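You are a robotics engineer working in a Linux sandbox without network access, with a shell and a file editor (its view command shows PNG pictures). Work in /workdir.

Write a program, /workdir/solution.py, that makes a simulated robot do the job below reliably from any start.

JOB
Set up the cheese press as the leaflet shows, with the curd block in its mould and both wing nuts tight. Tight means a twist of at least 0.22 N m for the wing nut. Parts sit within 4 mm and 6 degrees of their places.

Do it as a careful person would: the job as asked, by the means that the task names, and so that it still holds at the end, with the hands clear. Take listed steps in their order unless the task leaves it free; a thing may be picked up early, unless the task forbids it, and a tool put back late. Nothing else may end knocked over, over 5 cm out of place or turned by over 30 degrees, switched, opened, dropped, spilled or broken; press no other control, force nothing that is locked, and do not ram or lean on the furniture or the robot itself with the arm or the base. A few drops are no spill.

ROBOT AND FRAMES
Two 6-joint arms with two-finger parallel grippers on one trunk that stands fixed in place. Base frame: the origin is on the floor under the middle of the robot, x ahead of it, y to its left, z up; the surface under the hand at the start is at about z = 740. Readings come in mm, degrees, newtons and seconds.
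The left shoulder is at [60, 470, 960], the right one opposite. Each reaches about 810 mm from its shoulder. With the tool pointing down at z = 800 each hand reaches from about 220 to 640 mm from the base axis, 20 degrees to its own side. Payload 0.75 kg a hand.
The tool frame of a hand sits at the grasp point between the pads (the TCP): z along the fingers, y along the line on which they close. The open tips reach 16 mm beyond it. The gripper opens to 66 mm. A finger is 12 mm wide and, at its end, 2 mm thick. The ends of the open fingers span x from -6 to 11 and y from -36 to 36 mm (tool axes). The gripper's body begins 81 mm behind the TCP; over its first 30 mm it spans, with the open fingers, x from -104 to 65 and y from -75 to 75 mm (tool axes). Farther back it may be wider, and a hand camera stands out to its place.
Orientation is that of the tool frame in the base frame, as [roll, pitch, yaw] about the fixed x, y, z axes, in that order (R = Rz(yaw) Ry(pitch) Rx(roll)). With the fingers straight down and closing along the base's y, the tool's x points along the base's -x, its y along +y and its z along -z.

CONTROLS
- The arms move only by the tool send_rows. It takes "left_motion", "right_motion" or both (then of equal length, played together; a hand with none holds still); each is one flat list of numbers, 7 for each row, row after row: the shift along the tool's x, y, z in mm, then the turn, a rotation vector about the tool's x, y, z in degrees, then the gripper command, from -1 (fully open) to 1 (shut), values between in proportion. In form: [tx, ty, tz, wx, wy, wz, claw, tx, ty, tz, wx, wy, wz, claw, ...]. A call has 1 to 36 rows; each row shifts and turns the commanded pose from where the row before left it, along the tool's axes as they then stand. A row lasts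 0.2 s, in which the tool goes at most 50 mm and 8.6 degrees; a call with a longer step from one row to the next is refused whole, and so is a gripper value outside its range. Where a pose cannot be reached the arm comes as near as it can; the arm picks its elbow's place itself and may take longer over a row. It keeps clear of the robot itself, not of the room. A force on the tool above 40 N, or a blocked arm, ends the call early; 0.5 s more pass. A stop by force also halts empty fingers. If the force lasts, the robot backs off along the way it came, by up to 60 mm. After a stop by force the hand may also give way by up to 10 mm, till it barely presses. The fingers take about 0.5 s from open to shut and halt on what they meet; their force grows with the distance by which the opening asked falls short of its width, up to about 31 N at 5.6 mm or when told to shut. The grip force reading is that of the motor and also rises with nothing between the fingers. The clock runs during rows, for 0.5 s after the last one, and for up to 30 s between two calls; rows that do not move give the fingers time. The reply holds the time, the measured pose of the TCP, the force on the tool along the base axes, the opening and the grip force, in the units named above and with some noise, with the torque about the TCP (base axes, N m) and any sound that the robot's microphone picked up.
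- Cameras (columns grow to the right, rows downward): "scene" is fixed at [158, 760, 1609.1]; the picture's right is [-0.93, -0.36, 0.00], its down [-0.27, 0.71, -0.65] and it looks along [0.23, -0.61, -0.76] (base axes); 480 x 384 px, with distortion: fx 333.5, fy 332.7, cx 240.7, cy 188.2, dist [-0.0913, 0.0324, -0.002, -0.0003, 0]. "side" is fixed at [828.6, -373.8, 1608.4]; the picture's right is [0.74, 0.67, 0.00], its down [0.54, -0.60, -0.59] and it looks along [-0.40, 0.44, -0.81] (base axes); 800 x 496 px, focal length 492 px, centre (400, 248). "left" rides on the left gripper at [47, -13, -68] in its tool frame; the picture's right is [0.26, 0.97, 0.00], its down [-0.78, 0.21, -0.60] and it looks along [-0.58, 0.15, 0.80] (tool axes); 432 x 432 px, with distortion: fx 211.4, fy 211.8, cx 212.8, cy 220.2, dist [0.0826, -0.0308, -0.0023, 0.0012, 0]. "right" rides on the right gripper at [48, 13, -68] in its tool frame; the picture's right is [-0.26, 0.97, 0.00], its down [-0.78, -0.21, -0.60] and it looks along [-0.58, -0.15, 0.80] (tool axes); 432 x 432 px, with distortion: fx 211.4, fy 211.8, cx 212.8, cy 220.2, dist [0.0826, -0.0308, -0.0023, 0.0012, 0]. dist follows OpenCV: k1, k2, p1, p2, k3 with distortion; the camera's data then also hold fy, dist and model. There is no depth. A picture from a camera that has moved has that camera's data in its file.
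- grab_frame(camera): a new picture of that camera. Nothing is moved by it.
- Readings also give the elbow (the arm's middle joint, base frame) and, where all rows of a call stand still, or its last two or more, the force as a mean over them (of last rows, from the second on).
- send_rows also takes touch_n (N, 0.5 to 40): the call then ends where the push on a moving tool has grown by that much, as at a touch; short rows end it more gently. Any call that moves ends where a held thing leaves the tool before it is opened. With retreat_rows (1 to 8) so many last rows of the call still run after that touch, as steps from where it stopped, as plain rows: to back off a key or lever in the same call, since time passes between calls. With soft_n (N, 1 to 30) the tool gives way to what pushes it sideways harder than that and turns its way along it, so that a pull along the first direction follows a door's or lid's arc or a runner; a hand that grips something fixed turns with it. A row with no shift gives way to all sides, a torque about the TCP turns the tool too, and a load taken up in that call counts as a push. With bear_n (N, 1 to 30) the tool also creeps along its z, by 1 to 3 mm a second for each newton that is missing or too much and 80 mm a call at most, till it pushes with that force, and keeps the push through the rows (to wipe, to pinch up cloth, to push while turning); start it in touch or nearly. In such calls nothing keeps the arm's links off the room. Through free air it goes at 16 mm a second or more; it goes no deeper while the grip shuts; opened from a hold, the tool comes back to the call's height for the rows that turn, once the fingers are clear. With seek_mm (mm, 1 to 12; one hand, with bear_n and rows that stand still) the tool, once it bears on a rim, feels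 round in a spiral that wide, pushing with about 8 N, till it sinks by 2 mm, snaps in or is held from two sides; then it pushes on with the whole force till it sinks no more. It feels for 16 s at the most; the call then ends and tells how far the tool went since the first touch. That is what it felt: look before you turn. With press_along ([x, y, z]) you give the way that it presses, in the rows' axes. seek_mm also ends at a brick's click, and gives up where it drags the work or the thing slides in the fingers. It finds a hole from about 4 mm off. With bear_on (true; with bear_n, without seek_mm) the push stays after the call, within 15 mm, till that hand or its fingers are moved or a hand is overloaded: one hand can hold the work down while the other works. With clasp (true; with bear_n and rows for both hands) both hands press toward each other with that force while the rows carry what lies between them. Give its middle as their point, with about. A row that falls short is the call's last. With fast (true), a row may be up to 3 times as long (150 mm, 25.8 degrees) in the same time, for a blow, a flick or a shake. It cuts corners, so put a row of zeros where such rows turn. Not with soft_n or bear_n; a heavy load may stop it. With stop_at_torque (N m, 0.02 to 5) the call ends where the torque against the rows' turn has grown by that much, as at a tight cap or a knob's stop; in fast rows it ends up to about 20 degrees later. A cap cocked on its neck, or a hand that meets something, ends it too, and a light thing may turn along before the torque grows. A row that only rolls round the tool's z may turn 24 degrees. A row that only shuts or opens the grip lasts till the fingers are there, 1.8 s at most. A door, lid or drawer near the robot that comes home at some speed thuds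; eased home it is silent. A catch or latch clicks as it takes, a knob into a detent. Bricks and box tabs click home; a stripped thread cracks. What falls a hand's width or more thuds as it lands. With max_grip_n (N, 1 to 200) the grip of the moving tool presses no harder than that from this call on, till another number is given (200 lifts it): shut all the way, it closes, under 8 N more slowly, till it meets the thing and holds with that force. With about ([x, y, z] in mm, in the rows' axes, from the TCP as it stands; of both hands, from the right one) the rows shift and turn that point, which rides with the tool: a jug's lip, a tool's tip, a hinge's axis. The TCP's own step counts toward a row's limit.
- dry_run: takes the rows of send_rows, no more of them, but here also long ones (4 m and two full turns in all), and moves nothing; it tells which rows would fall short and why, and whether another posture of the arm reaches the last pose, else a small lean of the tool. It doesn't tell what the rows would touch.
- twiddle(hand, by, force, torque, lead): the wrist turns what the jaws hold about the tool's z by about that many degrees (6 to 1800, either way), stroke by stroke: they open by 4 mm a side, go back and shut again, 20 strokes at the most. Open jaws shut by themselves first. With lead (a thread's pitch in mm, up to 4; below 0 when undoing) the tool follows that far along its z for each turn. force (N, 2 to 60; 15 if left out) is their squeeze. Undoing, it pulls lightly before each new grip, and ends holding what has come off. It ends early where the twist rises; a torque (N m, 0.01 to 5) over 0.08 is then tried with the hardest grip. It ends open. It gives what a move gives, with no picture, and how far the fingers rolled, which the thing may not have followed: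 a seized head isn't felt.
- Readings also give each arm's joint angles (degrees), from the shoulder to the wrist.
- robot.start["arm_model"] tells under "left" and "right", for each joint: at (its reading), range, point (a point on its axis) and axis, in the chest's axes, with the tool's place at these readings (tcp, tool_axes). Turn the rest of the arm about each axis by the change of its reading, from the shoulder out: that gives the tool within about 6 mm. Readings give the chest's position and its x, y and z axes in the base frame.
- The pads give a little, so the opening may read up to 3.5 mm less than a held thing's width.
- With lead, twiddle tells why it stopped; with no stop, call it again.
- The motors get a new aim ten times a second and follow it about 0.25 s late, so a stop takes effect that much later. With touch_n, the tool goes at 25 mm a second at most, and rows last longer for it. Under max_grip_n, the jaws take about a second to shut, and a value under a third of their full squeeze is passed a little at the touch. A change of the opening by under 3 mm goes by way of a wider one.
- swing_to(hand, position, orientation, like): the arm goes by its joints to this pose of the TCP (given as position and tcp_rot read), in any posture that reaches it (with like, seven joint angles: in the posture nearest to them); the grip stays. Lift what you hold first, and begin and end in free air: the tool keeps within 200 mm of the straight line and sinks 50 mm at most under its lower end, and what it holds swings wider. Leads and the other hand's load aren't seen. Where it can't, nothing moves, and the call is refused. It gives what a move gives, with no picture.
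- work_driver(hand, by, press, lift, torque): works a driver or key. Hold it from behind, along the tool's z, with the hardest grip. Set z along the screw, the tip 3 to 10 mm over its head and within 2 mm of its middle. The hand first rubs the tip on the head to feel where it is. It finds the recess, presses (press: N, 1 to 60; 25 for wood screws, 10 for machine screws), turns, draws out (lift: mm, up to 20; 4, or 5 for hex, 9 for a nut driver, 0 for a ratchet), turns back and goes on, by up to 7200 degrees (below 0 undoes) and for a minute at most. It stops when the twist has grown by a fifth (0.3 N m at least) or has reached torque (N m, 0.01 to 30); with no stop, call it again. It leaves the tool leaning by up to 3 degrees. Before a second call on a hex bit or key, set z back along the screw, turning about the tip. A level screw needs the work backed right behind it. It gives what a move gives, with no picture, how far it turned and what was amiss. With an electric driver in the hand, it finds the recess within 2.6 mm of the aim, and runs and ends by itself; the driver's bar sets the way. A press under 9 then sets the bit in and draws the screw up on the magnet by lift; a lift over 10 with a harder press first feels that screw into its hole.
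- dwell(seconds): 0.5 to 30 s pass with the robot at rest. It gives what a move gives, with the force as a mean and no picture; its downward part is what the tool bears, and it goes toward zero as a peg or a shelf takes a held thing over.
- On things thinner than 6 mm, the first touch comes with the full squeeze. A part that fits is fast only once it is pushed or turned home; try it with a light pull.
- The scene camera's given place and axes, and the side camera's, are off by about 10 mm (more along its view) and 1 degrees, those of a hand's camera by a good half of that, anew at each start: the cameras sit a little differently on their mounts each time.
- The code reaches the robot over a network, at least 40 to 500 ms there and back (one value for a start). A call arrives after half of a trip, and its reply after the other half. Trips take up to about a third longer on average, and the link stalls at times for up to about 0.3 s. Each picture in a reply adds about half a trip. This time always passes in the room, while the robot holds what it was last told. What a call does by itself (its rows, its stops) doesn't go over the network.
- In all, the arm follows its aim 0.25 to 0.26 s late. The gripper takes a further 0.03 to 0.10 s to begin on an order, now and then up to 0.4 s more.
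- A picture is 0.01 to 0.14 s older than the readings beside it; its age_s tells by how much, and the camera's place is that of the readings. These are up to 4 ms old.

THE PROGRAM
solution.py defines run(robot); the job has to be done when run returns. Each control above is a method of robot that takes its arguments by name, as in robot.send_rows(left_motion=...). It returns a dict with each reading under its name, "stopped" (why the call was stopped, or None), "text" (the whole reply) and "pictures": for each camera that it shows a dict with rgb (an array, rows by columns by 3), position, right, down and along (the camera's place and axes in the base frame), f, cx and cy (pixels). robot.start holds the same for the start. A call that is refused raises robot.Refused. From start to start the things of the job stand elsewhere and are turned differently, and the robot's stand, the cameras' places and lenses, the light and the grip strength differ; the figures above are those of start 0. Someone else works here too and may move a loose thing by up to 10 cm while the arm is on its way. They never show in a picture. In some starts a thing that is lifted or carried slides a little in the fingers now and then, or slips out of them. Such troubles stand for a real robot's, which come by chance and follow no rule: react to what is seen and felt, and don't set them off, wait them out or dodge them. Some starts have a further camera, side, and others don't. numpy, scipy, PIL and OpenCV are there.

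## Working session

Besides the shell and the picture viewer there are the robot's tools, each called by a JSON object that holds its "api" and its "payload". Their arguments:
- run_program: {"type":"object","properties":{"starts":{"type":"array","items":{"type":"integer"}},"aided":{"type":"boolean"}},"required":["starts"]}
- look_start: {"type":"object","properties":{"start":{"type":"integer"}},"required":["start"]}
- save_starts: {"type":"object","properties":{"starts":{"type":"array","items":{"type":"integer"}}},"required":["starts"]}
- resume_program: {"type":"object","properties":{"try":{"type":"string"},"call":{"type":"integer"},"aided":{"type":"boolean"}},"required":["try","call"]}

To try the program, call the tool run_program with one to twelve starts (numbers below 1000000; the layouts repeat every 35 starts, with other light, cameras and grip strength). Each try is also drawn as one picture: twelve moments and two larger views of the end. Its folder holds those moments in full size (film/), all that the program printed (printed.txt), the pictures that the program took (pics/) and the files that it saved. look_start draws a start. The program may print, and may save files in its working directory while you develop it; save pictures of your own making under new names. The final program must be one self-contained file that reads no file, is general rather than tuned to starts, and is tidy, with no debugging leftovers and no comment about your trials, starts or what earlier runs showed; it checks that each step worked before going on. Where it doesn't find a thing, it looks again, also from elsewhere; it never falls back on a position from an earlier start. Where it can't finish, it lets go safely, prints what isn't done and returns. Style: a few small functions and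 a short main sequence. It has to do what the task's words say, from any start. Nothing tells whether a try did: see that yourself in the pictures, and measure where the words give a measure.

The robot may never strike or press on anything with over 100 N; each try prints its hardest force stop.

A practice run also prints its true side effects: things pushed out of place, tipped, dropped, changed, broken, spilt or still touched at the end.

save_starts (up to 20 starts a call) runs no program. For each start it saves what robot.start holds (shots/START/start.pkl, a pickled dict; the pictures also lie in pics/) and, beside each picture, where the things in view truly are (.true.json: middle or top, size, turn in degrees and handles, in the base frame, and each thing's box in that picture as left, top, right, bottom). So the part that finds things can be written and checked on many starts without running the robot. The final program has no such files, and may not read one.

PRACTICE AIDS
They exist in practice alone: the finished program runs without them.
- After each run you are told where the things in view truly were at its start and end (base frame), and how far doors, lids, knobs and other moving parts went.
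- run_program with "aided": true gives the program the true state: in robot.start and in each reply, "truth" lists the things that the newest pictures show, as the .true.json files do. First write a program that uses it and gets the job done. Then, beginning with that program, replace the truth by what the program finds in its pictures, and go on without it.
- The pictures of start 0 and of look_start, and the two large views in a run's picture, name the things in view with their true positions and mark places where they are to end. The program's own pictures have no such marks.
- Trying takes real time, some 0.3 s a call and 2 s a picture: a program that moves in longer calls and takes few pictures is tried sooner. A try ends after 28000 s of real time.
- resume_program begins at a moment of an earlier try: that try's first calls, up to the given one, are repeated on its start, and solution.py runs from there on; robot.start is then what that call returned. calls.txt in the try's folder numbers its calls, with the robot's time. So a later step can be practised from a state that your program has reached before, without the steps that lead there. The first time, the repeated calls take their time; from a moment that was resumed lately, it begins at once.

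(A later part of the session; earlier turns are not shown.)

```bash
cd /workdir; cat src/a_geometry.py src/b_shapes.py src/c_view.py
```

```text
"""Sets up the cheese press: grid, mould, curd, press block, cross bar, sleeves and wing nuts."""
import math
from collections import namedtuple
from contextlib import suppress
from functools import lru_cache
from itertools import islice, permutations, product, takewhile

import cv2
import numpy as np
from numpy.linalg import inv, norm
from scipy.spatial import ConvexHull
from scipy.spatial.transform import Rotation

TABLE = 740.0


# ---------------------------------------------------------------- poses (4 x 4, mm and degrees)

def shift(x=0.0, y=0.0, z=0.0):
    pose = np.eye(4)
    pose[:3, 3] = x, y, z
    return pose


def turn(axis, angle):
    i, j = {"x": (1, 2), "y": (2, 0), "z": (0, 1)}[axis]
    pose = np.eye(4)
    pose[i, i] = pose[j, j] = math.cos(math.radians(angle))
    pose[j, i] = math.sin(math.radians(angle))
    pose[i, j] = -pose[j, i]
    return pose


def frame(position, axes):
    pose = shift(*position)
    pose[:3, :3] = axes
    return pose


def twist(step):
    """The pose given by a shift and a rotation vector."""
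    return frame(step[:3], cv2.Rodrigues(np.radians(step[3:]))[0])


def untwist(pose):
    return np.r_[pose[:3, 3], Rotation.from_matrix(pose[:3, :3]).as_rotvec(degrees=True)]


def apply(pose, points):
    return np.asarray(points) @ pose[:3, :3].T + pose[:3, 3]


def flat(x, y, yaw, z=TABLE):
    return shift(x, y, z) @ turn("z", yaw)


def upright(pose):
    return flat(*pose[:2, 3], heading(pose[:, 0]), pose[2, 3])


def heading(vector):
    return math.degrees(math.atan2(vector[1], vector[0]))


def tilt(axis):
    """Degrees between an axis and the vertical."""
    return math.degrees(math.atan2(norm(axis[:2]), axis[2]))


def line(start, end, pace=40.0):
    """Poses from `start` straight to `end`, at most `pace` mm apart."""
    change = untwist(inv(start) @ end)
    count = math.ceil(max(norm(change[:3]) / pace, norm(change[3:]) / 7, 0.01))
    return [start @ twist(change * (i + 1) / count) for i in range(count)]


def righting(tool, angle):
    """The turn by an angle that brings the fingers nearer to pointing down."""
    axis = np.cross(tool[:3, 2], (0, 0, -1))
    return twist(np.r_[0, 0, 0, axis * angle / (norm(axis) + 1e-9)])


def downward(lean=0.0):
    """Tool axes for fingers that point down, and by `lean` along x."""
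    return turn("y", 180 - lean)


# ---------------------------------------------------------------- shapes

def prism(outline, low, high):
    return np.array([(x, y, z) for x, y in outline for z in (low, high)], float)


def box(length, width, low, high, x=0.0, y=0.0):
    return prism([(x + a * length / 2, y + b * width / 2) for a in (1, -1) for b in (1, -1)], low, high)


def slab(profile, thickness):
    return np.array([(x, y, z) for x, z in profile for y in (thickness / 2, -thickness / 2)], float)


def ring(diameter, z, x=0.0, y=0.0, sides=16):
    angles = np.arange(sides) * 2 * np.pi / sides
    return np.c_[x + diameter / 2 * np.cos(angles), y + diameter / 2 * np.sin(angles), np.full(sides, z)]


def cylinder(diameter, low, high, x=0.0, sides=16):
    return prism(ring(diameter, 0, x, 0, sides)[:, :2], low, high)


def mirrored(solid, *signs):
    return [np.array(solid, float) * (a, b, 1) for a, b in signs]


class Shape:
    """Convex solids, sampled along their edges and along closed lines drawn on their tops."""

    def __init__(self, solids, lines=(), step=2.0):
        hulls = [ConvexHull(solid) for solid in solids]
        planes = [np.unique(hull.equations.round(6), axis=0) for hull in hulls]
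        self.planes = np.array([np.resize(p, (max(map(len, planes)), 4)) for p in planes])
        self.solids = solids
        self.corners = np.vstack(solids)
        self.radius = norm(self.corners, axis=1).max()
        edges = [(a, b, (0, 0, 1), (0, 0, -1)) for line in lines for a, b in zip(line, np.roll(line, 1, 0))]
        for hull in hulls:
            normals = hull.equations[:, :3]
            edges += [(*hull.points[np.intersect1d(face, hull.simplices[j])], normals[i], normals[j])
                      for i, face in enumerate(hull.simplices) for j in hull.neighbors[i]
                      if j > i and normals[i] @ normals[j] < 0.9999]
        samples = []
        for a, b, left, right in edges:
            count = max(1, round(norm(b - a) / step))
            samples += [(a + (b - a) * (i + 0.5) / count, (b - a) / norm(b - a), left, right) for i in range(count)]
        self.points, self.tangents, self.left, self.right = np.array(samples, float).transpose(1, 0, 2)
        _, sparse = np.unique((self.points / 7).round(), axis=0, return_index=True)
        self.probes = np.r_[self.points[sparse], self.corners]

    def keep(self, chosen):
        self.points, self.tangents, self.left, self.right = (
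            values[chosen] for values in (self.points, self.tangents, self.left, self.right))

    def heights(self, points):
        """How far each point lies outside each plane of each solid."""
        return self.planes[..., :3] @ np.transpose(points) + self.planes[..., 3:]

    def distances(self, points):
        return self.heights(points).max(1).min(0)

    def hides(self, points, eye, margin=-0.15):
        far, near = self.heights(points) - margin, self.heights([eye]) - margin
        crossing = far / np.where(far == near, 1e-9, far - near)
        entered, left = np.where(far > 0, crossing, 0).max(1), np.where(near > 0, crossing, 1).min(1)
        return (~((far > 0) & (near > 0)).any(1) & (entered < left)).any(0)

    def outline(self, eye):
        """Indices of the edge points that show from `eye`."""
        left, right = [((eye - self.points) * side).sum(1) > 0 for side in (self.left, self.right)]
        sharp = (self.left * self.right).sum(1) < 0.8
        index = np.flatnonzero((left ^ right) | (left & right & sharp))
        return index[~self.hides(self.points[index], eye)]


ENDS, SIDES = ((1, 1), (-1, 1)), ((1, 1), (1, -1))
CORNERS = ((1, 1), (1, -1), (-1, 1), (-1, -1))
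ROD, ROD_TOP = 88.0, 175.0
GUIDE = ((0, 33.5), (3.7, 33.5), (3.7, 51.8), (0.7, 56.8), (0, 56.8))
WING = ((8, 2.7), (20.6, 9.3), (23, 17.3), (19.9, 23.4), (12.4, 21.4), (8, 12.5))
SHAPES = {
    "base": Shape([box(247.6, 147.8, 3.6, 32), box(143.7, 103.3, 32, 34.3)]
                  + mirrored(cylinder(7.8, 32, ROD_TOP, ROD), *ENDS)
                  + mirrored(cylinder(14.7, 32, 38.8, ROD, 6), *ENDS)
                  + mirrored([(x, 34.4 - d, z) for d, z in GUIDE for x in (34, 57)], *CORNERS)
                  + mirrored([(57 - d, y, z) for d, z in GUIDE for y in (15.8, 34.4)], *CORNERS), step=3),
    "grid": Shape([box(104, 58, 0, 12)], [ring(4.8, 12, 13.4 * i, 17.1 * j, 6) for i in range(-3, 4) for j in (-1, 0, 1)]),
    "mould": Shape(mirrored(box(104, 3.3, 0, 50, 0, 27.35), *SIDES) + mirrored(box(3.3, 51.4, 0, 50, 50.35), *ENDS)),
    "curd": Shape([np.r_[box(90, 44, 0, 40), box(92, 44, 1, 39), box(90, 46, 1, 39)]]),
    "block": Shape([box(94, 48, 0, 12.6), box(62.6, 22.1, 12.6, 40)]),
    "bar": Shape([box(220, 36, 0, 18)], [ring(10, 18, ROD), ring(10, 18, -ROD)]),
    "sleeve": Shape([cylinder(21.1, 0, 20, sides=24)], [ring(9.5, 20)], step=1.5),
    "nut": Shape([cylinder(18, 0, 11.4)] + mirrored(slab(WING, 4), *ENDS), [ring(8.4, 11.4)], step=1.5),
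    "board": Shape([box(140, 90, 0, 12)], step=3),
    "leaflet": Shape([[(x, y + d, z) for x in (210, -210) for y, z in ((-96, 2), (39, 265)) for d in (0, 2)]], step=8),
}
FINGER = ((-0.8, 0, 14.5), (8.8, 0, 14.5), (-0.8, 2.5, 14.5), (8.8, 2.5, 14.5),
          (-34.6, 9.2, -81), (-34.6, 42, -81), (28.5, 42.4, -81), (20, 9.2, -81))


def fingers(width):
    return mirrored(np.add(FINGER, (0, width / 2 - 0.5, 0)), *SIDES)


@lru_cache(None)
def hand(width):
    """The fingers at an opening, with the gripper's rail, the wrist, the block on one side and the camera on the other."""
    knuckle = [(x, y + width / 2, -42) for x in (-27, 27) for y in (4, 22)]
    return Shape([np.r_[finger, wide] for finger, wide in zip(fingers(width), mirrored(knuckle, *SIDES))]
                 + [box(58, 150, -105, -76, -4), box(76, 70, -240, -105)]
                 + [slab(((-100, -90), (-108, -118), (-64, -137), (-35, -128), (-35, -110), (-72, -90)), 48),
                    slab(((25, -80), (54, -69), (65, -82), (51, -94), (25, -90)), 50)], step=5)

# ---------------------------------------------------------------- pictures

def camera_pose(picture):
    axes = np.c_[picture["right"], picture["down"], picture["along"]]
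    return frame(picture["position"], Rotation.from_matrix(axes).as_matrix())


def sample(image, pixels):
    return cv2.remap(image, pixels.astype(np.float32), None, cv2.INTER_LINEAR, borderMode=cv2.BORDER_REPLICATE)


class View:
    """A hand camera's picture. `pose` is where the camera truly was; `blind` covers the fingers and the rim."""

    def __init__(self, picture):
        self.rgb = picture["rgb"]
        self.pose = np.eye(4)
        self.focal = np.array([picture["f"], picture.get("fy", picture["f"])])
        self.centre = np.array([picture["cx"], picture["cy"]])
        self.dist = np.array(picture.get("dist", np.zeros(5)), float)
        self.smooth = cv2.GaussianBlur(self.rgb.astype(np.float32), (0, 0), 0.7)
        red, green, blue = (self.smooth / 130).transpose(2, 0, 1)
        self.features = np.dstack([(red + green + blue) * 0.23, (red - green) * 2.5, (red + green - 2 * blue) * 0.75])
        self.blind = np.zeros(red.shape, np.float32)
        self.tints = None

    def rays(self, pixels):
        matrix = np.r_[np.c_[np.diag(self.focal), self.centre], [[0, 0, 1]]]
        ideal = cv2.undistortPoints(np.array(pixels, float).reshape(-1, 1, 2), matrix, self.dist)[:, 0]
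        return np.c_[ideal, np.ones(len(ideal))] @ self.pose[:3, :3].T

    def ground(self, pixels, z):
        rays = self.rays(pixels)
        return self.pose[:3, 3] + rays * (z - self.pose[2, 3]) / np.minimum(rays[:, 2:], -0.05)

    def project(self, points):
        local = apply(inv(self.pose), points)
        x, y = [local[..., i] / np.maximum(local[..., 2], 1) for i in (0, 1)]
        k1, k2, p1, p2, k3 = self.dist
        r = np.minimum(x * x + y * y, 3)
        gain = 1 + r * (k1 + r * (k2 + r * k3))
        return np.stack([x * gain + 2 * p1 * x * y + p2 * (r + 2 * x * x),
                         y * gain + 2 * p2 * x * y + p1 * (r + 2 * y * y)], -1) * self.focal + self.centre

    def cover(self, shape, pose):
        """Marks what the shape hides, and the picture's rim, as blind."""
        rows, columns = self.blind.shape
        grid = np.mgrid[:rows:2, :columns:2][::-1].reshape(2, -1).T + 0.5
        eye = self.pose[:3, 3]
        hidden = shape.hides(apply(inv(pose), eye + 300 * self.rays(grid)), apply(inv(pose), eye), 1.0)
        self.blind = cv2.resize(hidden.reshape(-1, (columns + 1) // 2).astype(np.float32), (columns, rows))
        self.blind[:2] = self.blind[-2:] = self.blind[:, :2] = self.blind[:, -2:] = 1

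    def outline(self, shape, pose, others=()):
        """Visible edge points of a shape, their pixels and normals, and the share of the outline that they make up."""
        eye = self.pose[:3, 3]
        index = shape.outline(apply(inv(pose), eye))
        points = apply(pose, shape.points[index])
        pixels = self.project(points)
        along = self.project(points + 0.1 * shape.tangents[index] @ pose[:3, :3].T) - pixels
        normals = along[:, ::-1] * (1, -1) / (norm(along, axis=1, keepdims=True) + 1e-9)
        seen = sample(self.blind, pixels[None])[0] < 0.1
        for other, place in others:
            seen &= ~other.hides(apply(inv(place), points), apply(inv(place), eye), 0.3)
        return shape.points[index[seen]], pixels[seen], normals[seen], seen.mean()

    def edges(self, pixels, normals, span):
        """Offset and weight of the likeliest edge along each normal."""
        offsets = np.arange(-span - 1, span + 1.01, 0.5)
        line = pixels[:, None] + offsets[:, None] * normals[:, None]
        colours = cv2.remap(self.features, line.astype(np.float32), None, cv2.INTER_CUBIC, borderMode=cv2.BORDER_REPLICATE)
        slope = norm(colours[:, 2:] - colours[:, :-2], axis=2)
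        before, here, after, offsets = slope[:, :-2], slope[:, 1:-1], slope[:, 2:], offsets[2:-2]
        peaks = (here >= after) & (here > before) & (sample(self.blind, line)[:, 2:-2] < 0.1)
        score = peaks * np.sqrt(here) * np.exp(-(offsets / span) ** 2)
        best = np.arange(len(score)), score.argmax(1)
        a, b, c = before[best], here[best], after[best]
        fine = 0.25 * np.clip((a - c) / np.minimum(a - 2 * b + c, -1e-6), -1, 1)
        return offsets[best[1]] + fine, np.clip(b / 0.12, 0, 1) ** 2 * peaks[best]

    def fit(self, shape, pose, spread, others=(), prior=None, spans=(6, 4, 3, 2, 2)):
        """Pulls a pose onto the picture's edges, within `spread` (mm and degrees, own axes) of the prior."""
        prior = pose if prior is None else prior
        stiffness = np.diag(np.array(spread, float) ** -2)
        for span in spans:
            points, pixels, normals, share = self.outline(shape, pose, others)
            if len(points) < 12:
                return Sighting(pose, 0.0, 0.0, stiffness * 0)
            offsets, weights = self.edges(pixels, normals, span)
            goals = pixels + offsets[:, None] * normals
            nudged = np.array([points] + [apply(twist(step), points) for step in np.eye(6) * 0.01])
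            for _ in range(3):
                errors = ((goals - self.project(apply(pose, nudged))) * normals).sum(2)
                slopes = (errors[0] - errors[1:]) * 100
                weighted = slopes * weights / (1 + (4 * errors[0] / span) ** 2) / (span / 2) ** 2
                information = weighted @ slopes.T
                pull = weighted @ errors[0] - stiffness @ untwist(inv(prior) @ pose)
                pose = pose @ twist(np.linalg.solve(information + stiffness, pull))
        return Sighting(pose, np.mean(weights * (abs(errors[0]) < 1)), share, information)

    def mask(self, kind):
        """Where the picture has the colours of this kind of part, judged against the table's colour."""
        if self.tints is None:
            red, green, blue = np.log(self.smooth + 8).transpose(2, 0, 1)
            tints = np.array([red - green, green - blue, green])
            table = (abs(tints[0] - 0.07) < 0.1) & (abs(tints[1] - 0.45) < 0.2) & (self.blind == 0)
            self.tints = tints - np.median(tints[:, table | ~table.any()], axis=1)[:, None, None]
        hits = np.any([colour(*self.tints) for colour in COLOURS[kind]], axis=0)
        return (hits & (self.blind == 0)).astype(np.uint8)

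    def silhouette(self, shape, pose):
        image = np.zeros(self.blind.shape, np.uint8)
        for solid in shape.solids:
            pixels = np.clip(self.project(apply(pose, solid)), -2000, 2000)
            cv2.fillConvexPoly(image, cv2.convexHull((pixels * 4).round().astype(np.int32)), 1, shift=2)
        return image

    def agreement(self, kind, pose, others=()):
        """The share of the part's silhouette that has its colour, less the share just around it."""
        clear, mask = self.blind == 0, self.mask(kind)
        inside = self.silhouette(SHAPES[kind], pose)
        around = cv2.dilate(inside, np.ones((9, 9))) > cv2.dilate(inside, np.ones((3, 3)))
        for other, place in others:
            clear &= (self.silhouette(other, place) == 0) | (inside & mask > 0)
        inside = cv2.erode(inside, np.ones((2, 2))) > 0
        return mask[inside & clear].sum() / ((inside & clear).sum() + 1) - mask[around & clear].sum() / ((around & clear).sum() + 1)

    def guesses(self, kind, z, taken, count):
        """Level poses at which the part best fills a patch of its colour, away from the `taken` pixels."""
        shape, mask = SHAPES[kind], self.mask(kind)
        grain = max(shape.radius / 20, 1.5)
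        scale = self.focal[0] / (self.pose[2, 3] - z)
        pitch = max(round(grain * scale * 0.8), 2)
        patches = np.zeros_like(mask)
        for contour in cv2.findContours(mask & ~taken, cv2.RETR_EXTERNAL, cv2.CHAIN_APPROX_SIMPLE)[0]:
            if 0.03 < cv2.contourArea(contour) / (shape.radius * scale) ** 2 < (12 if shape.radius < 40 else np.inf):
                cv2.fillConvexPoly(patches, cv2.convexHull(contour), 1)
        seeds = np.argwhere(patches[::pitch, ::pitch])[:, ::-1] * pitch
        usable = np.flatnonzero(shape.points[:, 2] < (32.1 if kind == "base" else np.inf))
        usable = usable[abs(shape.points[usable, :2]).max(1) > (73 if kind == "base" else 0)]
        index = usable[np.linspace(0, len(usable) - 1, 60).astype(int)]
        spots = self.ground(np.r_[seeds, [self.centre]], z + shape.points[index, 2].mean())[:-1] * (1, 1, 0) + (0, 0, z)
        spots = spots[(spots[:, 0] > 200) & (spots[:, 0] < 860) & (abs(spots[:, 1]) < 650)][:20000]
        if not len(spots):
            return []
        outward = shape.left[index] + shape.right[index]
        outward *= grain / (norm(outward, axis=1, keepdims=True) + 1e-9)
        probes = np.r_[shape.points[index] - 0.5 * outward, shape.points[index] + 1.5 * outward]
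        signs = cv2.GaussianBlur((2.0 * mask - 1).astype(np.float32) * (1 - self.blind), (0, 0), pitch * 0.5)
        yaws = {"sleeve": [0], "leaflet": range(-120, -59, 4)}.get(kind, range(0, 180, 9))
        scores = np.array([sample(signs, self.project(spots[:, None] + apply(turn("z", yaw), probes)))
                           @ np.repeat([1 / 60, -0.6 / 60], 60) for yaw in yaws])
        poses = []
        while len(poses) < count and scores.max() > 0.2:
            i, j = np.unravel_index(scores.argmax(), scores.shape)
            poses.append(shift(*spots[j]) @ turn("z", yaws[i]))
            scores[:, norm(spots - spots[j], axis=1) < max(shape.radius / 3, 18)] = 0
        return poses


def red(a, b, light):
    return a > 0.35


def blue(a, b, light):
    return (a < -0.17) & (b < -0.48)


def brass(a, b, light):
    return (b + 1.5 * a > 0.3) & (b > 0.08)


def wood(a, b, light):
    return (a - 0.15 * b > 0.07) & (a < 0.35) & (abs(b) < 0.22)


def white(a, b, light):
    return (b < -0.17) & (abs(a + 0.05) < 0.12) & (light > -0.55)


def grey(a, b, light):
    return (b + 0.3 * light < -0.3) & (abs(a + 0.05) < 0.15) & (light < -0.35)


COLOURS = {"leaflet": [white], "base": [wood, white], "bar": [red], "board": [wood], "mould": [white],
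           "curd": [white], "grid": [blue], "block": [wood], "nut": [brass], "sleeve": [grey]}
Sighting = namedtuple("Sighting", "pose quality share information")


def find_mount(picture, nominal, width):
    """The camera's true pose in the tool frame, from where the open fingers show."""
    view, tips = View(picture), Shape(fingers(width), step=1.5)
    view.pose, eye = nominal, nominal[:3, 3]
    points, pixels, normals, _ = view.outline(tips, np.eye(4))
    outward = [~tips.hides(eye + 300 * view.rays(pixels + side * normals), eye, 0) for side in (2, -2)]
    rim = (outward[0] ^ outward[1]) & (points[:, 2] > -24)
    points, normals = points[rim], (normals * np.where(outward[0], 2, -2)[:, None])[rim]
    moves = np.mgrid[-14:15, -14:15, -18:19:2].reshape(3, -1).T @ nominal[:3, :3].T
    light = cv2.GaussianBlur(np.log(view.smooth.max(2) + 20), (0, 0), 2)
    pixels = view.project(points + moves[:, None])
    move = moves[(sample(light, pixels + normals) - sample(light, pixels - normals)).mean(1).argmax()]
    tips.keep(np.isin(tips.points, points).all(1))
    return inv(view.fit(tips, shift(*move), (5, 5, 5, 0.1, 0.1, 0.1)).pose) @ nominal
```

```bash
cd /workdir; cat src/d_arm.py src/e_scene.py
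```

```text
# ---------------------------------------------------------------- the arms

OPEN, CRUISE = 66.0, 990.0
SAG, FRICTION = np.array([(0, -0.85, -0.55, 0, 0, 0), (0.15, 0.68, 0.4, 0.12, 0.15, 0.16)])
LOWEST, HIGHEST = np.array([[-120, -150, 9, -150, 11, -172], [120, -8, 150, 150, 122, 172]])


class Mishap(Exception):
    """Something went otherwise than planned. The step is tried again after a fresh look."""


class Stuck(Exception):
    """The job cannot go on."""


class Arm:
    """`joints` are as read and `offset` makes them true. The motors' `aim` leads them by `sag` and by friction."""

    def __init__(self, robot, side):
        self.robot, self.side, self.sign = robot, side, 1 if side == "left" else -1
        model = robot.start["arm_model"][side]
        chest = frame(robot.start["chest position"], np.transpose(robot.start["chest axes"]))
        points = apply(chest, [model["point"][1], model["point"][3], model["point"][5], model["tcp"]])
        self.shoulder, self.links = points[0], norm(np.diff(points, axis=0), axis=1)
        self.offset, self.way, self.sag = np.zeros(6), np.zeros(6), np.array(SAG)
        self.opening, self.least_width, self.aligned = OPEN, -math.inf, False
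        self.read(robot.start)
        self.aim = self.goal = self.joints
        picture = robot.start["pictures"][side]
        self.nominal = inv(self.pose) @ camera_pose(picture)
        self.mount = find_mount(picture, self.nominal, self.width)

    def forward(self, q):
        upper, fore, last = self.links
        return (shift(*self.shoulder) @ turn("z", q[0]) @ turn("y", q[1]) @ shift(upper) @ turn("y", q[2]) @ shift(fore)
                @ turn("x", q[3]) @ turn("y", q[4]) @ turn("x", q[5]) @ shift(last) @ turn("y", 90))

    def inverse(self, pose):
        upper, fore, last = self.links
        x, y, z = pose[:3, 3] - last * pose[:3, 2] - self.shoulder
        span = math.hypot(x, y, z)
        bend = math.acos(min((span ** 2 - upper ** 2 - fore ** 2) / (2 * upper * fore), 1))
        pitch = -math.asin(z / span) - math.atan2(fore * math.sin(bend), upper + fore * math.cos(bend))
        arm = np.degrees([math.atan2(y, x), pitch, bend])
        m = (turn("z", arm[0]) @ turn("y", arm[1] + arm[2])).T @ pose @ turn("y", -90)
        return np.r_[arm, np.degrees([math.atan2(m[1, 0], -m[2, 0]), math.acos(m[0, 0]), math.atan2(m[0, 1], m[0, 2])])]

    def true_pose(self, joints):
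        return self.forward(joints + self.offset)

    @property
    def pose(self):
        return self.true_pose(self.joints)

    @property
    def lag(self):
        return norm((self.true_pose(self.goal) - self.pose)[:3, 3])

    def solve(self, pose):
        return self.inverse(pose) - self.offset

    def slack(self, pose):
        """Degrees between the joints at this pose and the nearest limit. A nearly straight elbow is unsteady and counts less."""
        joints = self.solve(pose)
        return min(((joints - LOWEST) / (1, 1, 2, 1, 1, 1)).min(), (HIGHEST - joints).min())

    def bearing(self, spot):
        return heading(spot[:2] - self.shoulder[:2])

    def read(self, reply):
        self.stopped = bool(reply["stopped"]) or "out of reach" in reply["text"]
        self.width, self.posture = reply[self.side + "_grip_width"], reply[self.side + "_joint angles"]
        self.force, self.torque = reply[self.side + "_wrist_force"], reply[self.side + "_wrist_torque"]
        axes = Rotation.from_euler("xyz", reply[self.side + "_tcp_rot"], degrees=True).as_matrix()
        self.joints = self.inverse(frame(reply[self.side + "_position"], axes))

    def steps(self, aim, count):
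        poses = [self.forward(q) for q in np.linspace(self.aim, aim, count + 1)]
        return np.array([untwist(inv(a) @ b) for a, b in zip(poses, poses[1:])])

    def send(self, aims, pace=7.8, **options):
        """Plays the joint aims as rows. False if the robot stopped early."""
        rows = []
        for aim in aims:
            steps = self.steps(aim, 6)
            count = math.ceil(6 * max(norm(steps[:, :3], axis=1).max() / 44, norm(steps[:, 3:], axis=1).max() / pace, 0.01))
            rows += [[*step, 1 - 2 * self.opening / OPEN] for step in self.steps(aim, count).round(6).tolist()]
            self.aim = aim
        for i in range(0, len(rows), 36):
            self.read(self.robot.send_rows(**{self.side + "_motion": sum(rows[i:i + 36], [])}, **options))
            if self.stopped:
                self.aim, self.goal, self.way, self.aligned = self.joints, self.joints, np.zeros(6), False
            if self.width < self.least_width:
                self.least_width = -math.inf
                raise Mishap("the part has left the fingers")
            if self.stopped:
                return False
        return True

    def steer(self, goals, free=True, **options):
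        """Goes through joint goals, leading each joint against its friction. In free air it learns the sag."""
        aims = []
        for goal in goals:
            self.way = np.where(abs(goal - self.goal) > 0.02, np.sign(goal - self.goal), self.way)
            self.goal = goal
            aims.append(goal + self.sag + FRICTION * self.way)
        arrived = self.send(aims, **options)
        if free:
            self.sag = np.clip(self.sag + 0.4 * np.clip(self.goal - self.joints, -1, 1), -2.5, 2.5)
            if not arrived or self.lag > 18:
                self.aim, self.goal, self.aligned = self.joints + self.sag * arrived, self.joints, False
                raise Mishap("the arm was held up")
        return arrived

    def trace(self, poses, start):
        """Joint goals along the poses. A rolling joint stops at its end instead of going round the other way."""
        return np.clip(np.unwrap([start, *map(self.solve, poses)], period=360, axis=0), -173, 173)

    def follow(self, poses, free=True, **options):
        return self.steer(self.trace(poses, self.joints)[1:], free, **options)

    def move(self, pose, pace=40.0, free=True, **options):
        return self.follow(line(self.pose, pose, pace), free, **options)

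    def settle(self, pose, tolerance=0.5):
        """Comes down to the pose, then trims the waist and the wrist until the tool is plumb with it."""
        if self.pose[2, 3] > pose[2, 3] + 14:
            self.move(shift(z=10) @ pose, 10)
        self.sink(pose)
        self.trim(pose, tolerance)

    def trim(self, pose, tolerance):
        sag = self.sag.copy()
        for _ in range(7):
            error = (pose - self.pose)[:2, 3]
            if norm(error) < tolerance:
                return
            slopes = [(self.true_pose(self.joints + step) - self.pose)[:2, 3] for step in np.eye(6)[[0, 4]]]
            self.sag[[0, 4]] += np.clip(np.linalg.solve(np.transpose(slopes), error), -0.3, 0.3)
            self.steer([self.goal], free=False)
        if norm(error) > 2:
            self.sag = sag

    def roll(self, angle, **options):
        """Turns the last joint alone, and returns the angle that it made."""
        before, step = self.joints[5], np.eye(6)[5] * angle
        self.goal = self.goal + step
        self.send([self.aim + step], **options)
        return self.joints[5] - before

    def ease(self):
        """Stops pressing on whatever the tool has met."""
        if self.lag > 2.5:
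            self.move(shift(z=0.3) @ self.pose, free=False)

    def sink(self, pose):
        """Goes straight down to the pose or until something bears the tool. Returns the height that is left."""
        height = self.pose[2, 3] - pose[2, 3]
        while 1 < (left := self.pose[2, 3] - pose[2, 3]) < height + 7:
            steps = height - np.linspace(0, min(0.7 * left + 0.3, 6), 4)[1:]
            height = steps[-1]
            if not self.follow([shift(z=z) @ pose for z in steps], free=False):
                break
        return self.pose[2, 3] - pose[2, 3]

    def wriggle(self, pose):
        """Sinks to the pose. Where the tool catches, it circles under light pressure. True if it gets there."""
        for radius in (2.5, 4, 5.5, 3, 4.5):
            if (height := self.sink(pose)) < 5:
                return True
            self.follow([shift(*apply(turn("z", 40 * i), (radius * min(i / 4, 1, 5 - i / 4), 0, height - 4)) + pose[:3, 3])
                         @ turn("z", radius / 7 * math.sin(i * 0.47)) @ frame((0, 0, 0), pose[:3, :3]) for i in range(1, 21)], free=False)
        return self.sink(pose) < 5

    def lift(self, height, pace=20.0):
        self.move(self.above(self.pose, self.pose[2, 3] + height), pace)

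    def above(self, pose, height=CRUISE):
        """The pose raised to a height, and drawn in as far as the reach asks for."""
        pose = shift(z=max(height - pose[2, 3], 0)) @ pose
        inward = shift(*apply(turn("z", self.bearing(pose[:2, 3])), (-4, 0, 0)))
        for _ in range(60):
            joints = self.solve(pose)
            if joints[2] > LOWEST[2] + 6 and (joints < HIGHEST - 1)[[1, 4]].all():
                break
            pose = inward @ pose
        return pose

    def align(self):
        """Rows count from the robot's own command, which is unknown at first and after a stop. A swing sets it outright."""
        self.move(self.above(self.pose), free=False)
        pose = self.forward(self.aim)
        with suppress(self.robot.Refused):
            self.read(self.robot.swing_to(hand=self.side, position=pose[:3, 3].tolist(), like=self.posture,
                                          orientation=Rotation.from_matrix(pose[:3, :3]).as_euler("xyz", degrees=True).tolist()))
            self.aligned = True

    def travel(self, pose):
        """Up, across at cruising height, and down."""
        if not self.aligned:
            self.align()
        up = self.trace(line(self.pose, self.above(self.pose)), self.joints)
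        down = self.trace(line(pose, self.above(pose)), self.solve(pose))
        self.steer([*up[1:], *down[::-1]])

    def park(self):
        self.travel(flat(260, 480 * self.sign, 0, 1020) @ downward())

    def grip(self, opening, **options):
        self.opening = opening
        self.send([self.aim], **options)

    def look(self):
        picture = self.robot.grab_frame(camera=self.side)["pictures"][self.side]
        view = View(picture)
        view.pose = self.mount
        view.cover(Shape(fingers(self.width), step=50), np.eye(4))
        self.joints = self.inverse(camera_pose(picture) @ inv(self.nominal))
        view.arm, view.joints, view.pose = self, self.joints, self.pose @ self.mount
        return view

# ---------------------------------------------------------------- finding the parts

LEVEL, ROUGH, TILTED = (10, 10, 1.5, 0.7, 0.7, 6), (15, 15, 15, 4, 4, 6), (10, 10, 8, 10, 10, 6)
SCATTER = np.random.default_rng(0).normal(size=(48, 6)) * np.resize((1, 1, 0.4), (48, 1))


class Part:
    def __init__(self, kind, pose):
        self.kind, self.shape, self.pose = kind, SHAPES[kind], pose
        self.seat = self.hold = None
        self.sightings, self.failed, self.doubtful, self.missed = [], [], False, np.zeros(2)

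    @property
    def spot(self):
        return self.pose[:2, 3]

    @property
    def upset(self):
        return tilt(self.pose[:, 2]) > 25


def solids(parts, but=None):
    return [(part.shape, part.pose) for part in parts if part is not but]


def gap(shape, pose, others):
    """The least distance from a shape to the others; below zero where they overlap."""
    least = 99.0
    for other, place in others:
        if norm(pose[:3, 3] - place[:3, 3]) < shape.radius + other.radius + 50:
            relative = inv(place) @ pose
            least = min(least, other.distances(apply(relative, shape.probes)).min(),
                        shape.distances(apply(inv(relative), other.probes)).min())
    return least


def sight(view, kind, pose, spread, others, prior=None):
    """Fits a part in a view, and scores the fit by its edges and colour."""
    shape = SHAPES[kind]
    spans = (8, 6, 4, 3, 2, 2) if shape.radius > 40 else (4, 3, 2, 2)
    found = view.fit(shape, pose, spread, others, prior, spans)
    return found._replace(quality=found.quality * view.agreement(kind, found.pose, others))


def search(view, kind, pose, spread, others):
    """The best of several fits that start round about the pose."""
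    best = sight(view, kind, pose, spread, others)
    for step in SCATTER[:12 if kind == "base" else None] * np.minimum(spread, SHAPES[kind].radius / 5 * np.repeat((1, 9), 3)):
        if best.quality > 0.5 + 0.15 * (kind != "base"):
            break
        best = max(best, sight(view, kind, best.pose @ twist(step), spread, others, pose), key=lambda found: found.quality)
    return best


def find(views, kind, known, count=1, spread=LEVEL):
    """The `count` best supported parts of a kind that lie on the table, clear of the known ones."""
    others, seen = solids(known), []
    spread = np.maximum(spread, TILTED) if kind == "curd" else spread
    for view in views:
        taken = np.zeros(view.blind.shape, np.uint8)
        for part in known:
            taken |= cv2.dilate(view.silhouette(part.shape, part.pose), np.ones((3, 3)))
        in_front = [(part.shape, part.pose) for part in known if part.kind in ("base", "mould", "curd")]
        for guess in view.guesses(kind, TABLE + 6 * (kind == "curd"), taken, count + 2):
            found = sight(view, kind, guess, spread, in_front)
            if found.quality > 0.27 and found.share > 0.2 and (taken & view.mask(kind) == 0).any():
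                seen.append((view, found))
    parts = []
    while seen and len(parts) < count:
        weights = np.array([(s.quality - 0.15) * s.share for _, s in seen])
        spots = np.array([s.pose[:2, 3] for _, s in seen])
        distances = norm(spots[:, None] - spots, axis=2)
        near = distances < 12 + 3 * spread[2] * (kind != "curd") + SHAPES[kind].radius / 15
        best = (near @ weights + weights).argmax()
        part = Part(kind, seen[best][1].pose)
        closest = {seen[i][0]: seen[i][1] for i in np.argsort(weights) if near[best, i]}
        if gap(part.shape, part.pose, others + solids(parts)) > -10 and not behind_leaflet(part, known):
            part.sightings = [(view, inv(view.pose) @ s.pose, s.information) for view, s in closest.items() if s.share > 0.4 or kind == "leaflet"]
            parts.append(part)
        seen = [s for s, distance in zip(seen, distances[best]) if distance > 15]
    return parts


def behind_leaflet(part, known):
    places = [apply(inv(other.pose), part.pose[:3, 3]) for other in known if other.kind == "leaflet"]
    return any(abs(x) < 230 and y > -96 for x, y, _ in places)


def calibrate(arms, parts):
    """Finds the joint offsets with which all sightings of each part agree and the parts lie flat on the table."""
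    size = 6 * (len(arms) + len(parts))
    for tolerance in (60, 20, 8, 4, 3, 3):
        matrix, pull = np.zeros((size, size)), np.zeros(size)
        matrix[:12, :12], pull[:12] = np.eye(12) / 9, -np.concatenate([arm.offset for arm in arms]) / 9
        for i, part in enumerate(parts):
            own = np.arange(6) + 6 * (len(arms) + i)
            level = flat(*part.spot, heading(part.pose[:, 0]))
            stiffness = np.array((99, 99, 10, 15, 15, 99) if part.kind in ("curd", "leaflet") else (99, 99, 0.4, 0.2, 0.2, 99)) ** -2.0
            matrix[own, own] += stiffness
            pull[own] -= stiffness * untwist(inv(level) @ part.pose)
            for view, local, information in part.sightings:
                arm = view.arm
                poses = [arm.true_pose(view.joints + nudge) @ arm.mount @ local for nudge in np.eye(7, 6, -1) * 0.01]
                half_turn = turn("z", 0 if poses[0][:3, 0] @ part.pose[:3, 0] > 0 else 180)
                errors = np.array([untwist(inv(pose) @ part.pose @ half_turn) for pose in poses])
                slopes = np.zeros((6, size))
                slopes[:, np.arange(6) + 6 * arms.index(arm)] = (errors[1:] - errors[0]).T * 100
                slopes[:, own] = np.kron(np.eye(2), half_turn[:3, :3])
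                weight = inv(2 * inv(information + 1e-4 * np.eye(6)) + np.diag(np.repeat((0.7, 0.25), 3) ** 2))
                weight /= 1 + errors[0] @ weight @ errors[0] / tolerance ** 2
                matrix += slopes.T @ weight @ slopes
                pull -= slopes.T @ weight @ errors[0]
        steps = np.linalg.solve(matrix, pull).reshape(-1, 6)
        for arm, step in zip(arms, steps):
            arm.offset += step
        for part, step in zip(parts, steps[len(arms):]):
            part.pose = part.pose @ twist(step)
```

```bash
cd /workdir; cat src/f_plan.py
```

```text
# ---------------------------------------------------------------- planning

STATION = flat(337, -47, 128)
PLATFORM = Shape([box(60, 1300, 0, 92, 145)], step=40), shift(z=TABLE)
BACK, PUSH = shift(z=-50), 75
LEANS = (*range(-100, 101, 10), 15, 45, -45)
Fit = namedtuple("Fit", "width height offset seat entry drop", defaults=[0])
FITS = {"grid": Fit(58, 11, 28, 35, 57, 10), "mould": Fit(58, 36, 28, 47, 57), "curd": Fit(46, 36, 20, 47, 97, 26),
        "block": Fit(22, 29, 14, 87, 97), "bar": Fit(36, 11, 0, 127, ROD_TOP),
        "sleeve": Fit(21, 12, 0, 145, ROD_TOP), "nut": Fit(18, 11, 0, 165, ROD_TOP, 3)}
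# Further grips, for parts that lie awkwardly: the cost, the width, where the pads are, and their turn about x and about z.
AWKWARD = {"grid": [(5, 59, (0, 0, 6), 12, 0), (7, 59, (0, 2, 1.5), 24, 0)],
           "mould": [(5, 3.3, (0, 27.35, 42), 0, 0), (5, 3.4, (50.35, 0, 42), 0, 90), (5, 3.4, (50.35, 0, 42), 0, -90)],
           "curd": [(7, 60, (0, -1, 21.5), 40, 0), (3, 40, (0, -20, 20), 90, 0)],
           "block": [(5, 48, (0, 0, 9), 0, 0), (3, 12.6, (0, -21, 6.3), 90, 0)],
           "bar": [(x * x / 500, 36.1, (x, 0, 11), 0, 0) for x in (30, -30, 55, -55, 80, -80)] + [(3, 18, (0, -15, 9), 90, 0)],
           "sleeve": [],
           "nut": [(4, 18, (0, 0, 11), 0, 25), (6, 46, (0, 0, 18), 0, 90), (6, 46, (0, 0, 14), 0, 90), (7, 4, (-18, 0, 17), 0, 0)]}
Carry = namedtuple("Carry", "cost arm source approach hold width opening goal", defaults=[None] * 7)
Tow = namedtuple("Tow", "cost arm tools track")


def symmetries(kind):
    return [turn("z", yaw) for yaw in range(0, 360, 30 if kind == "sleeve" else 180)]


@lru_cache(None)
def holds(kind):
    """Ways to hold a part, the plainest first: the cost, the width, and in the part's frame the tool before and after it shuts.

    Meeting a part askew lends the arm more reach; the pads straighten a tall part, or a nut's wing."""
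    fit, ways = FITS[kind], []
    plain = shift(z=fit.height)
    grips = [(0, fit.width, plain, plain), (3, fit.width + 0.1, *[shift(z=3) @ plain] * 2)]
    grips += [(5, fit.width, plain @ turn("x", angle), plain) for angle in (10, -10) if fit.height > 20]
    for (cost, width, (x, y, z), roll, yaw), side in product(AWKWARD[kind], (1, -1) if kind != "bar" else (1,)):
        place = shift(x, y * side, z) @ turn("x", roll * side) @ turn("z", yaw * side)
        grips += [(cost, width, place @ turn("z", angle), place) for angle in ((0, 30 * side) if width == 4 else (0,))]
    for (cost, width, before, after), lean in product(grips, LEANS):
        for offset in {*np.linspace(-fit.offset, fit.offset, 9 if width == fit.width else 5)}:
            tool = shift(offset) @ downward(lean) @ shift(-3, 0, -8)
            ways.append((cost + (lean / 35) ** 2 + (offset / 25) ** 2, width, before @ tool, after @ tool))
    return sorted(ways, key=lambda way: way[0])


def equivalents(part):
    """The poses in which a part fills the same space."""
    flips = [np.eye(4)] + [shift(z=part.shape.corners[:, 2].max()) @ turn("x", 180)] * (part.kind not in ("block", "nut"))
    return [part.pose @ flip @ yaw for flip in flips for yaw in symmetries(part.kind)]


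def landing(kind, hold):
    """The tool over the spot where it lets go. A part held from its side is left on its edge, so that it falls upright."""
    pose = righting(hold, max(tilt(-hold[:, 2]) - 50, 0.45 * abs(90 - tilt(hold[:, 1]))))
    tool = shift(z=-apply(pose, SHAPES[kind].corners)[:, 2].min()) @ pose @ hold
    return shift(z=max(-tip_height(tool), 0)) @ tool


def tip_height(tool, opening=0):
    return apply(tool, np.vstack(fingers(opening)))[:, 2].min()


def strain(arm, tools, opening, others):
    """The cost of having the hand at these poses: it grows near joint limits and obstacles, and is infinite beyond them."""
    slack, room = min(map(arm.slack, tools)), math.inf
    if slack < 1.5 or apply(tools[0], hand(opening).corners)[:, 2].min() < TABLE - 2:
        return math.inf
    for tool in tools:
        if (room := min(room, gap(hand(opening), tool, others + [PLATFORM]))) < 1:
            return math.inf
    return max(10 - slack, 0) ** 2 / 25 + max(12 - room, 0) ** 2 / 25 + 4 * max(3 - room, 0)


def pickups(arms, part, others):
    """The ways in which a hand can take the part, roughly the best first. Grips that have failed on it come later."""
    ways = [(cost + (tilt(-(source @ hold)[:, 2]) / 35) ** 2 + 4 * part.failed.count(width), source, width, approach, hold)
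            for (cost, width, approach, hold), source in product(holds(part.kind), equivalents(part)) if source[2] @ hold[:, 2] < -0.6]
    for (cost, source, width, approach, hold), arm in product(sorted(ways, key=lambda way: way[0]), arms):
        tool = source @ approach
        if arm.slack(tool) > 1.5 and gap(hand(width), tool, others) > -1:
            extra, opening = min((strain(arm, [tool, tool @ BACK], opening, others) + penalty, opening)
                                 for opening, penalty in {min(width + 12, OPEN): 1, min(width + 26, OPEN): 0}.items())
            if extra < math.inf and gap(hand(opening), tool, solids([part])) > 1:
                yield Carry(cost + extra, arm, source, approach, hold, width, opening)


def seat_on(base, kind, side):
    """Where a part belongs: in the middle of the base, or on the rod to the robot's left (side 1) or right (-1)."""
    return base @ shift((kind in ("sleeve", "nut")) * side * ROD * np.sign(base[1, 0]), 0, FITS[kind].seat)


def seating(arm, kind, hold, seat, others):
    """The cost of setting a part on its seat in this hold, and the way round in which it is least."""
    fit, options = FITS[kind], [(math.inf, None)]
    if tilt(-hold[:, 2]) < (2 if kind == "nut" else 52):
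        for goal in [seat @ yaw for yaw in symmetries("sleeve" if kind == "nut" else kind)]:
            tools = [shift(z=z) @ goal @ hold for z in (max(fit.drop, 5), fit.entry - fit.seat + 40)]
            cost = abs(arm.solve(tools[0])[5] + 130 * (kind == "nut")) / 150
            if cost < min(option[0] for option in options):
                options.append((cost + strain(arm, tools, loosened(kind), others), goal))
    return min(options, key=lambda option: option[0])


def plan_seating(arms, part, seat, others):
    """The best way to carry a part straight to its seat, or None."""
    best = Carry(math.inf)
    for pickup in pickups(arms, part, others):
        if pickup.cost > best.cost + 2 or part.upset:
            break
        cost, goal = seating(pickup.arm, part.kind, pickup.hold, seat, others)
        if pickup.cost + cost < best.cost and pickup.width == FITS[part.kind].width:
            best = pickup._replace(cost=pickup.cost + cost, goal=goal)
    return best if best.arm else None


def plan_taker(arms, part, base, side):
    """The arm that had best seat a part, and its hold."""
    seat, ways = seat_on(base, part.kind, side), []
    for arm, (cost, *_, hold) in product(arms, holds(part.kind)):
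        cost += norm(arm.shoulder[:2] - part.spot) / 25
        if cost < min((way.cost for way in ways), default=math.inf):
            ways.append(Carry(cost + seating(arm, part.kind, hold, seat, [(SHAPES["base"], base)])[0], arm, hold=hold))
    return min(ways, key=lambda way: way.cost)


def loosened(kind):
    return min(FITS[kind].width + 10, OPEN)


def plan_shift(arms, part, taker, others, taboo):
    """The best way to take a part to a free place that suits its taker, or None."""
    ways = sorted(islice(pickups(arms, part, others), 16), key=lambda way: way.cost)[:8]
    return plan_landing(ways, part, taker, others, taboo) if ways else None


def plan_landing(ways, part, taker, others, taboo):
    goals, shoulder = [], taker.arm.shoulder[:2]
    landings = [(way, landing(part.kind, way.hold)) for way in ways]
    for x, y, yaw in product(range(240, 601, 30), range(-520, 581, 30), (0, 45, -45, 90)):
        goal = flat(x, y, heading((x, y) - shoulder) + yaw)
        goals.append((max(abs(norm((x, y) - shoulder) - 400) - 80, 0) / 25 + norm((x, y) - part.spot) / 150 + abs(yaw) / 90, goal))
    best = Carry(math.inf)
    for price, goal in sorted(goals, key=lambda pair: pair[0]):
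        if price + ways[0].cost > best.cost:
            break
        places = [goal @ yaw for yaw in symmetries(part.kind)]
        options = [(way, place, place @ tool) for way, tool in landings for place in places if way.arm.slack(place @ tool) > 5]
        if not options or (room := gap(part.shape, goal, others + taboo + [PLATFORM])) < 20:
            continue
        price += max(50 - room, 0) / 10 + min(strain(taker.arm, [max((place @ taker.hold for place in places), key=taker.arm.slack)], 50, others), 15)
        for way, place, tool in options:
            cost = price + way.cost + abs(way.arm.solve(tool)[5]) / 200
            if cost < best.cost:
                cost += strain(way.arm, [tool, shift(z=50) @ tool], min(way.width + 12, OPEN), others)
                best = min(best, way._replace(cost=cost, goal=place), key=lambda way: way.cost)
    return best if best.arm else None


def plan_push(arms, part, others):
    """The arm, and the poses between which its shut fingertips slide a part to a handier place, from behind it or else from on top."""
    points, pushes = apply(part.pose, part.shape.points), []
    for arm, swing in product(arms, range(0, 360, 30)):
        back = turn("z", arm.bearing(part.spot) + swing)
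        slid = [shift(*-k * PUSH * back[:3, 0]) @ part.pose for k in (0.3, 1)]
        price = abs(norm(slid[1][:2, 3] - arm.shoulder[:2]) - 400) / 20 + np.random.random() * len(part.failed)
        price += sum(min(max(15 - gap(part.shape, pose, others + [PLATFORM]), 0), 40) for pose in slid) / 6
        x, y, z = apply(inv(back), points).T
        for aside, beyond, lean in product((0, 0.2, -0.2, 0.4, -0.4), (22, 10, -8), range(-20, 51, 10)):
            line_y = (y.min() + y.max()) / 2 + aside * np.ptp(y)
            spot = apply(back, (x[abs(y - line_y) < 4].max() + beyond, line_y, max(z.min(), TABLE) + 3))
            start, end = [flat(*(spot - k * PUSH * back[:3, 0])[:2], arm.bearing(spot), spot[2])
                          @ downward(lean - 12 * k * (lean > 20)) @ shift(-9, 0, -15) for k in (0, 1)]
            if beyond > 0 or part.kind != "mould":
                pushes.append((price + 6 * abs(aside) + abs(lean) / 15 + 3 * (beyond < 0) - beyond / 15, arm, start, end))
    best = math.inf, None, None, None
    for cost, arm, start, end in sorted(pushes, key=lambda push: push[0]):
        if cost < best[0]:
            cost += strain(arm, [start, shift(z=60) @ start, end], 0, others)
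            best = min(best, (cost, arm, start, end), key=lambda push: push[0])
    return best[1:]


def rods(pose):
    return apply(pose, [(ROD, 0, 0), (-ROD, 0, 0)])[:, :2]


def plan_tow(arms, front, rear, goal, swing):
    """Pulls the rod at `front` to the goal, straight or swinging round the other rod, which trails behind."""
    a, b = complex(*front - rear), complex(*goal - rear)
    spots = [rear + (z.real, z.imag) for z in (a * (b / a) ** k if swing else a + (b - a) * k for k in np.linspace(0, 1, 13))]
    track = []
    for spot in spots:
        rear = spot + (rear - spot) * 2 * ROD / norm(rear - spot)
        track.append(flat(*(spot + rear) / 2, heading(spot - rear)))
    for lean, arm in product((25, 30, 35, 40, 45), arms):
        tools = [flat(*spot, arm.bearing(spot), TABLE + 110) @ downward(lean) @ shift(-3) for spot in spots]
        if min(min(arm.slack(tool), arm.slack(shift(z=85) @ tool)) for tool in tools) > 8:
            return Tow(lean / 10 + norm(goal - front) / 100, arm, tools, track)
    return Tow(50, None, None, track)


def plan_tows(arms, base, others):
    """The one or two pulls that bring the base to the station with the least in their way."""
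    plans = []
    for (front, rear), (near, far) in product(permutations(rods(base.pose)), permutations(rods(STATION))):
        tows = [plan_tow(arms, front, rear, near, norm(rear - far) < 30)]
        held, trailed = rods(tows[0].track[-1])
        if norm(trailed - far) > 12:
            tows.append(plan_tow(arms, trailed, held, far, True))
        track = [(base.shape, pose) for tow in tows for pose in tow.track[2::2]]
        blocking = [part for part in others if gap(part.shape, part.pose, track) < 18]
        cost = sum(tow.cost for tow in tows) + sum(3 if part.kind in FITS else 30 for part in blocking)
        cost += 30 * (min(apply(pose, base.shape.corners)[:, 0].min() for _, pose in track) < 185)
        if tows[0].arm and norm(front - near) > 8:
            plans.append((cost, tows[0], track, [part for part in blocking if part.kind in FITS]))
    if not plans:
        raise Stuck("the base is out of reach")
    return min(plans, key=lambda plan: plan[0])[1:]
```

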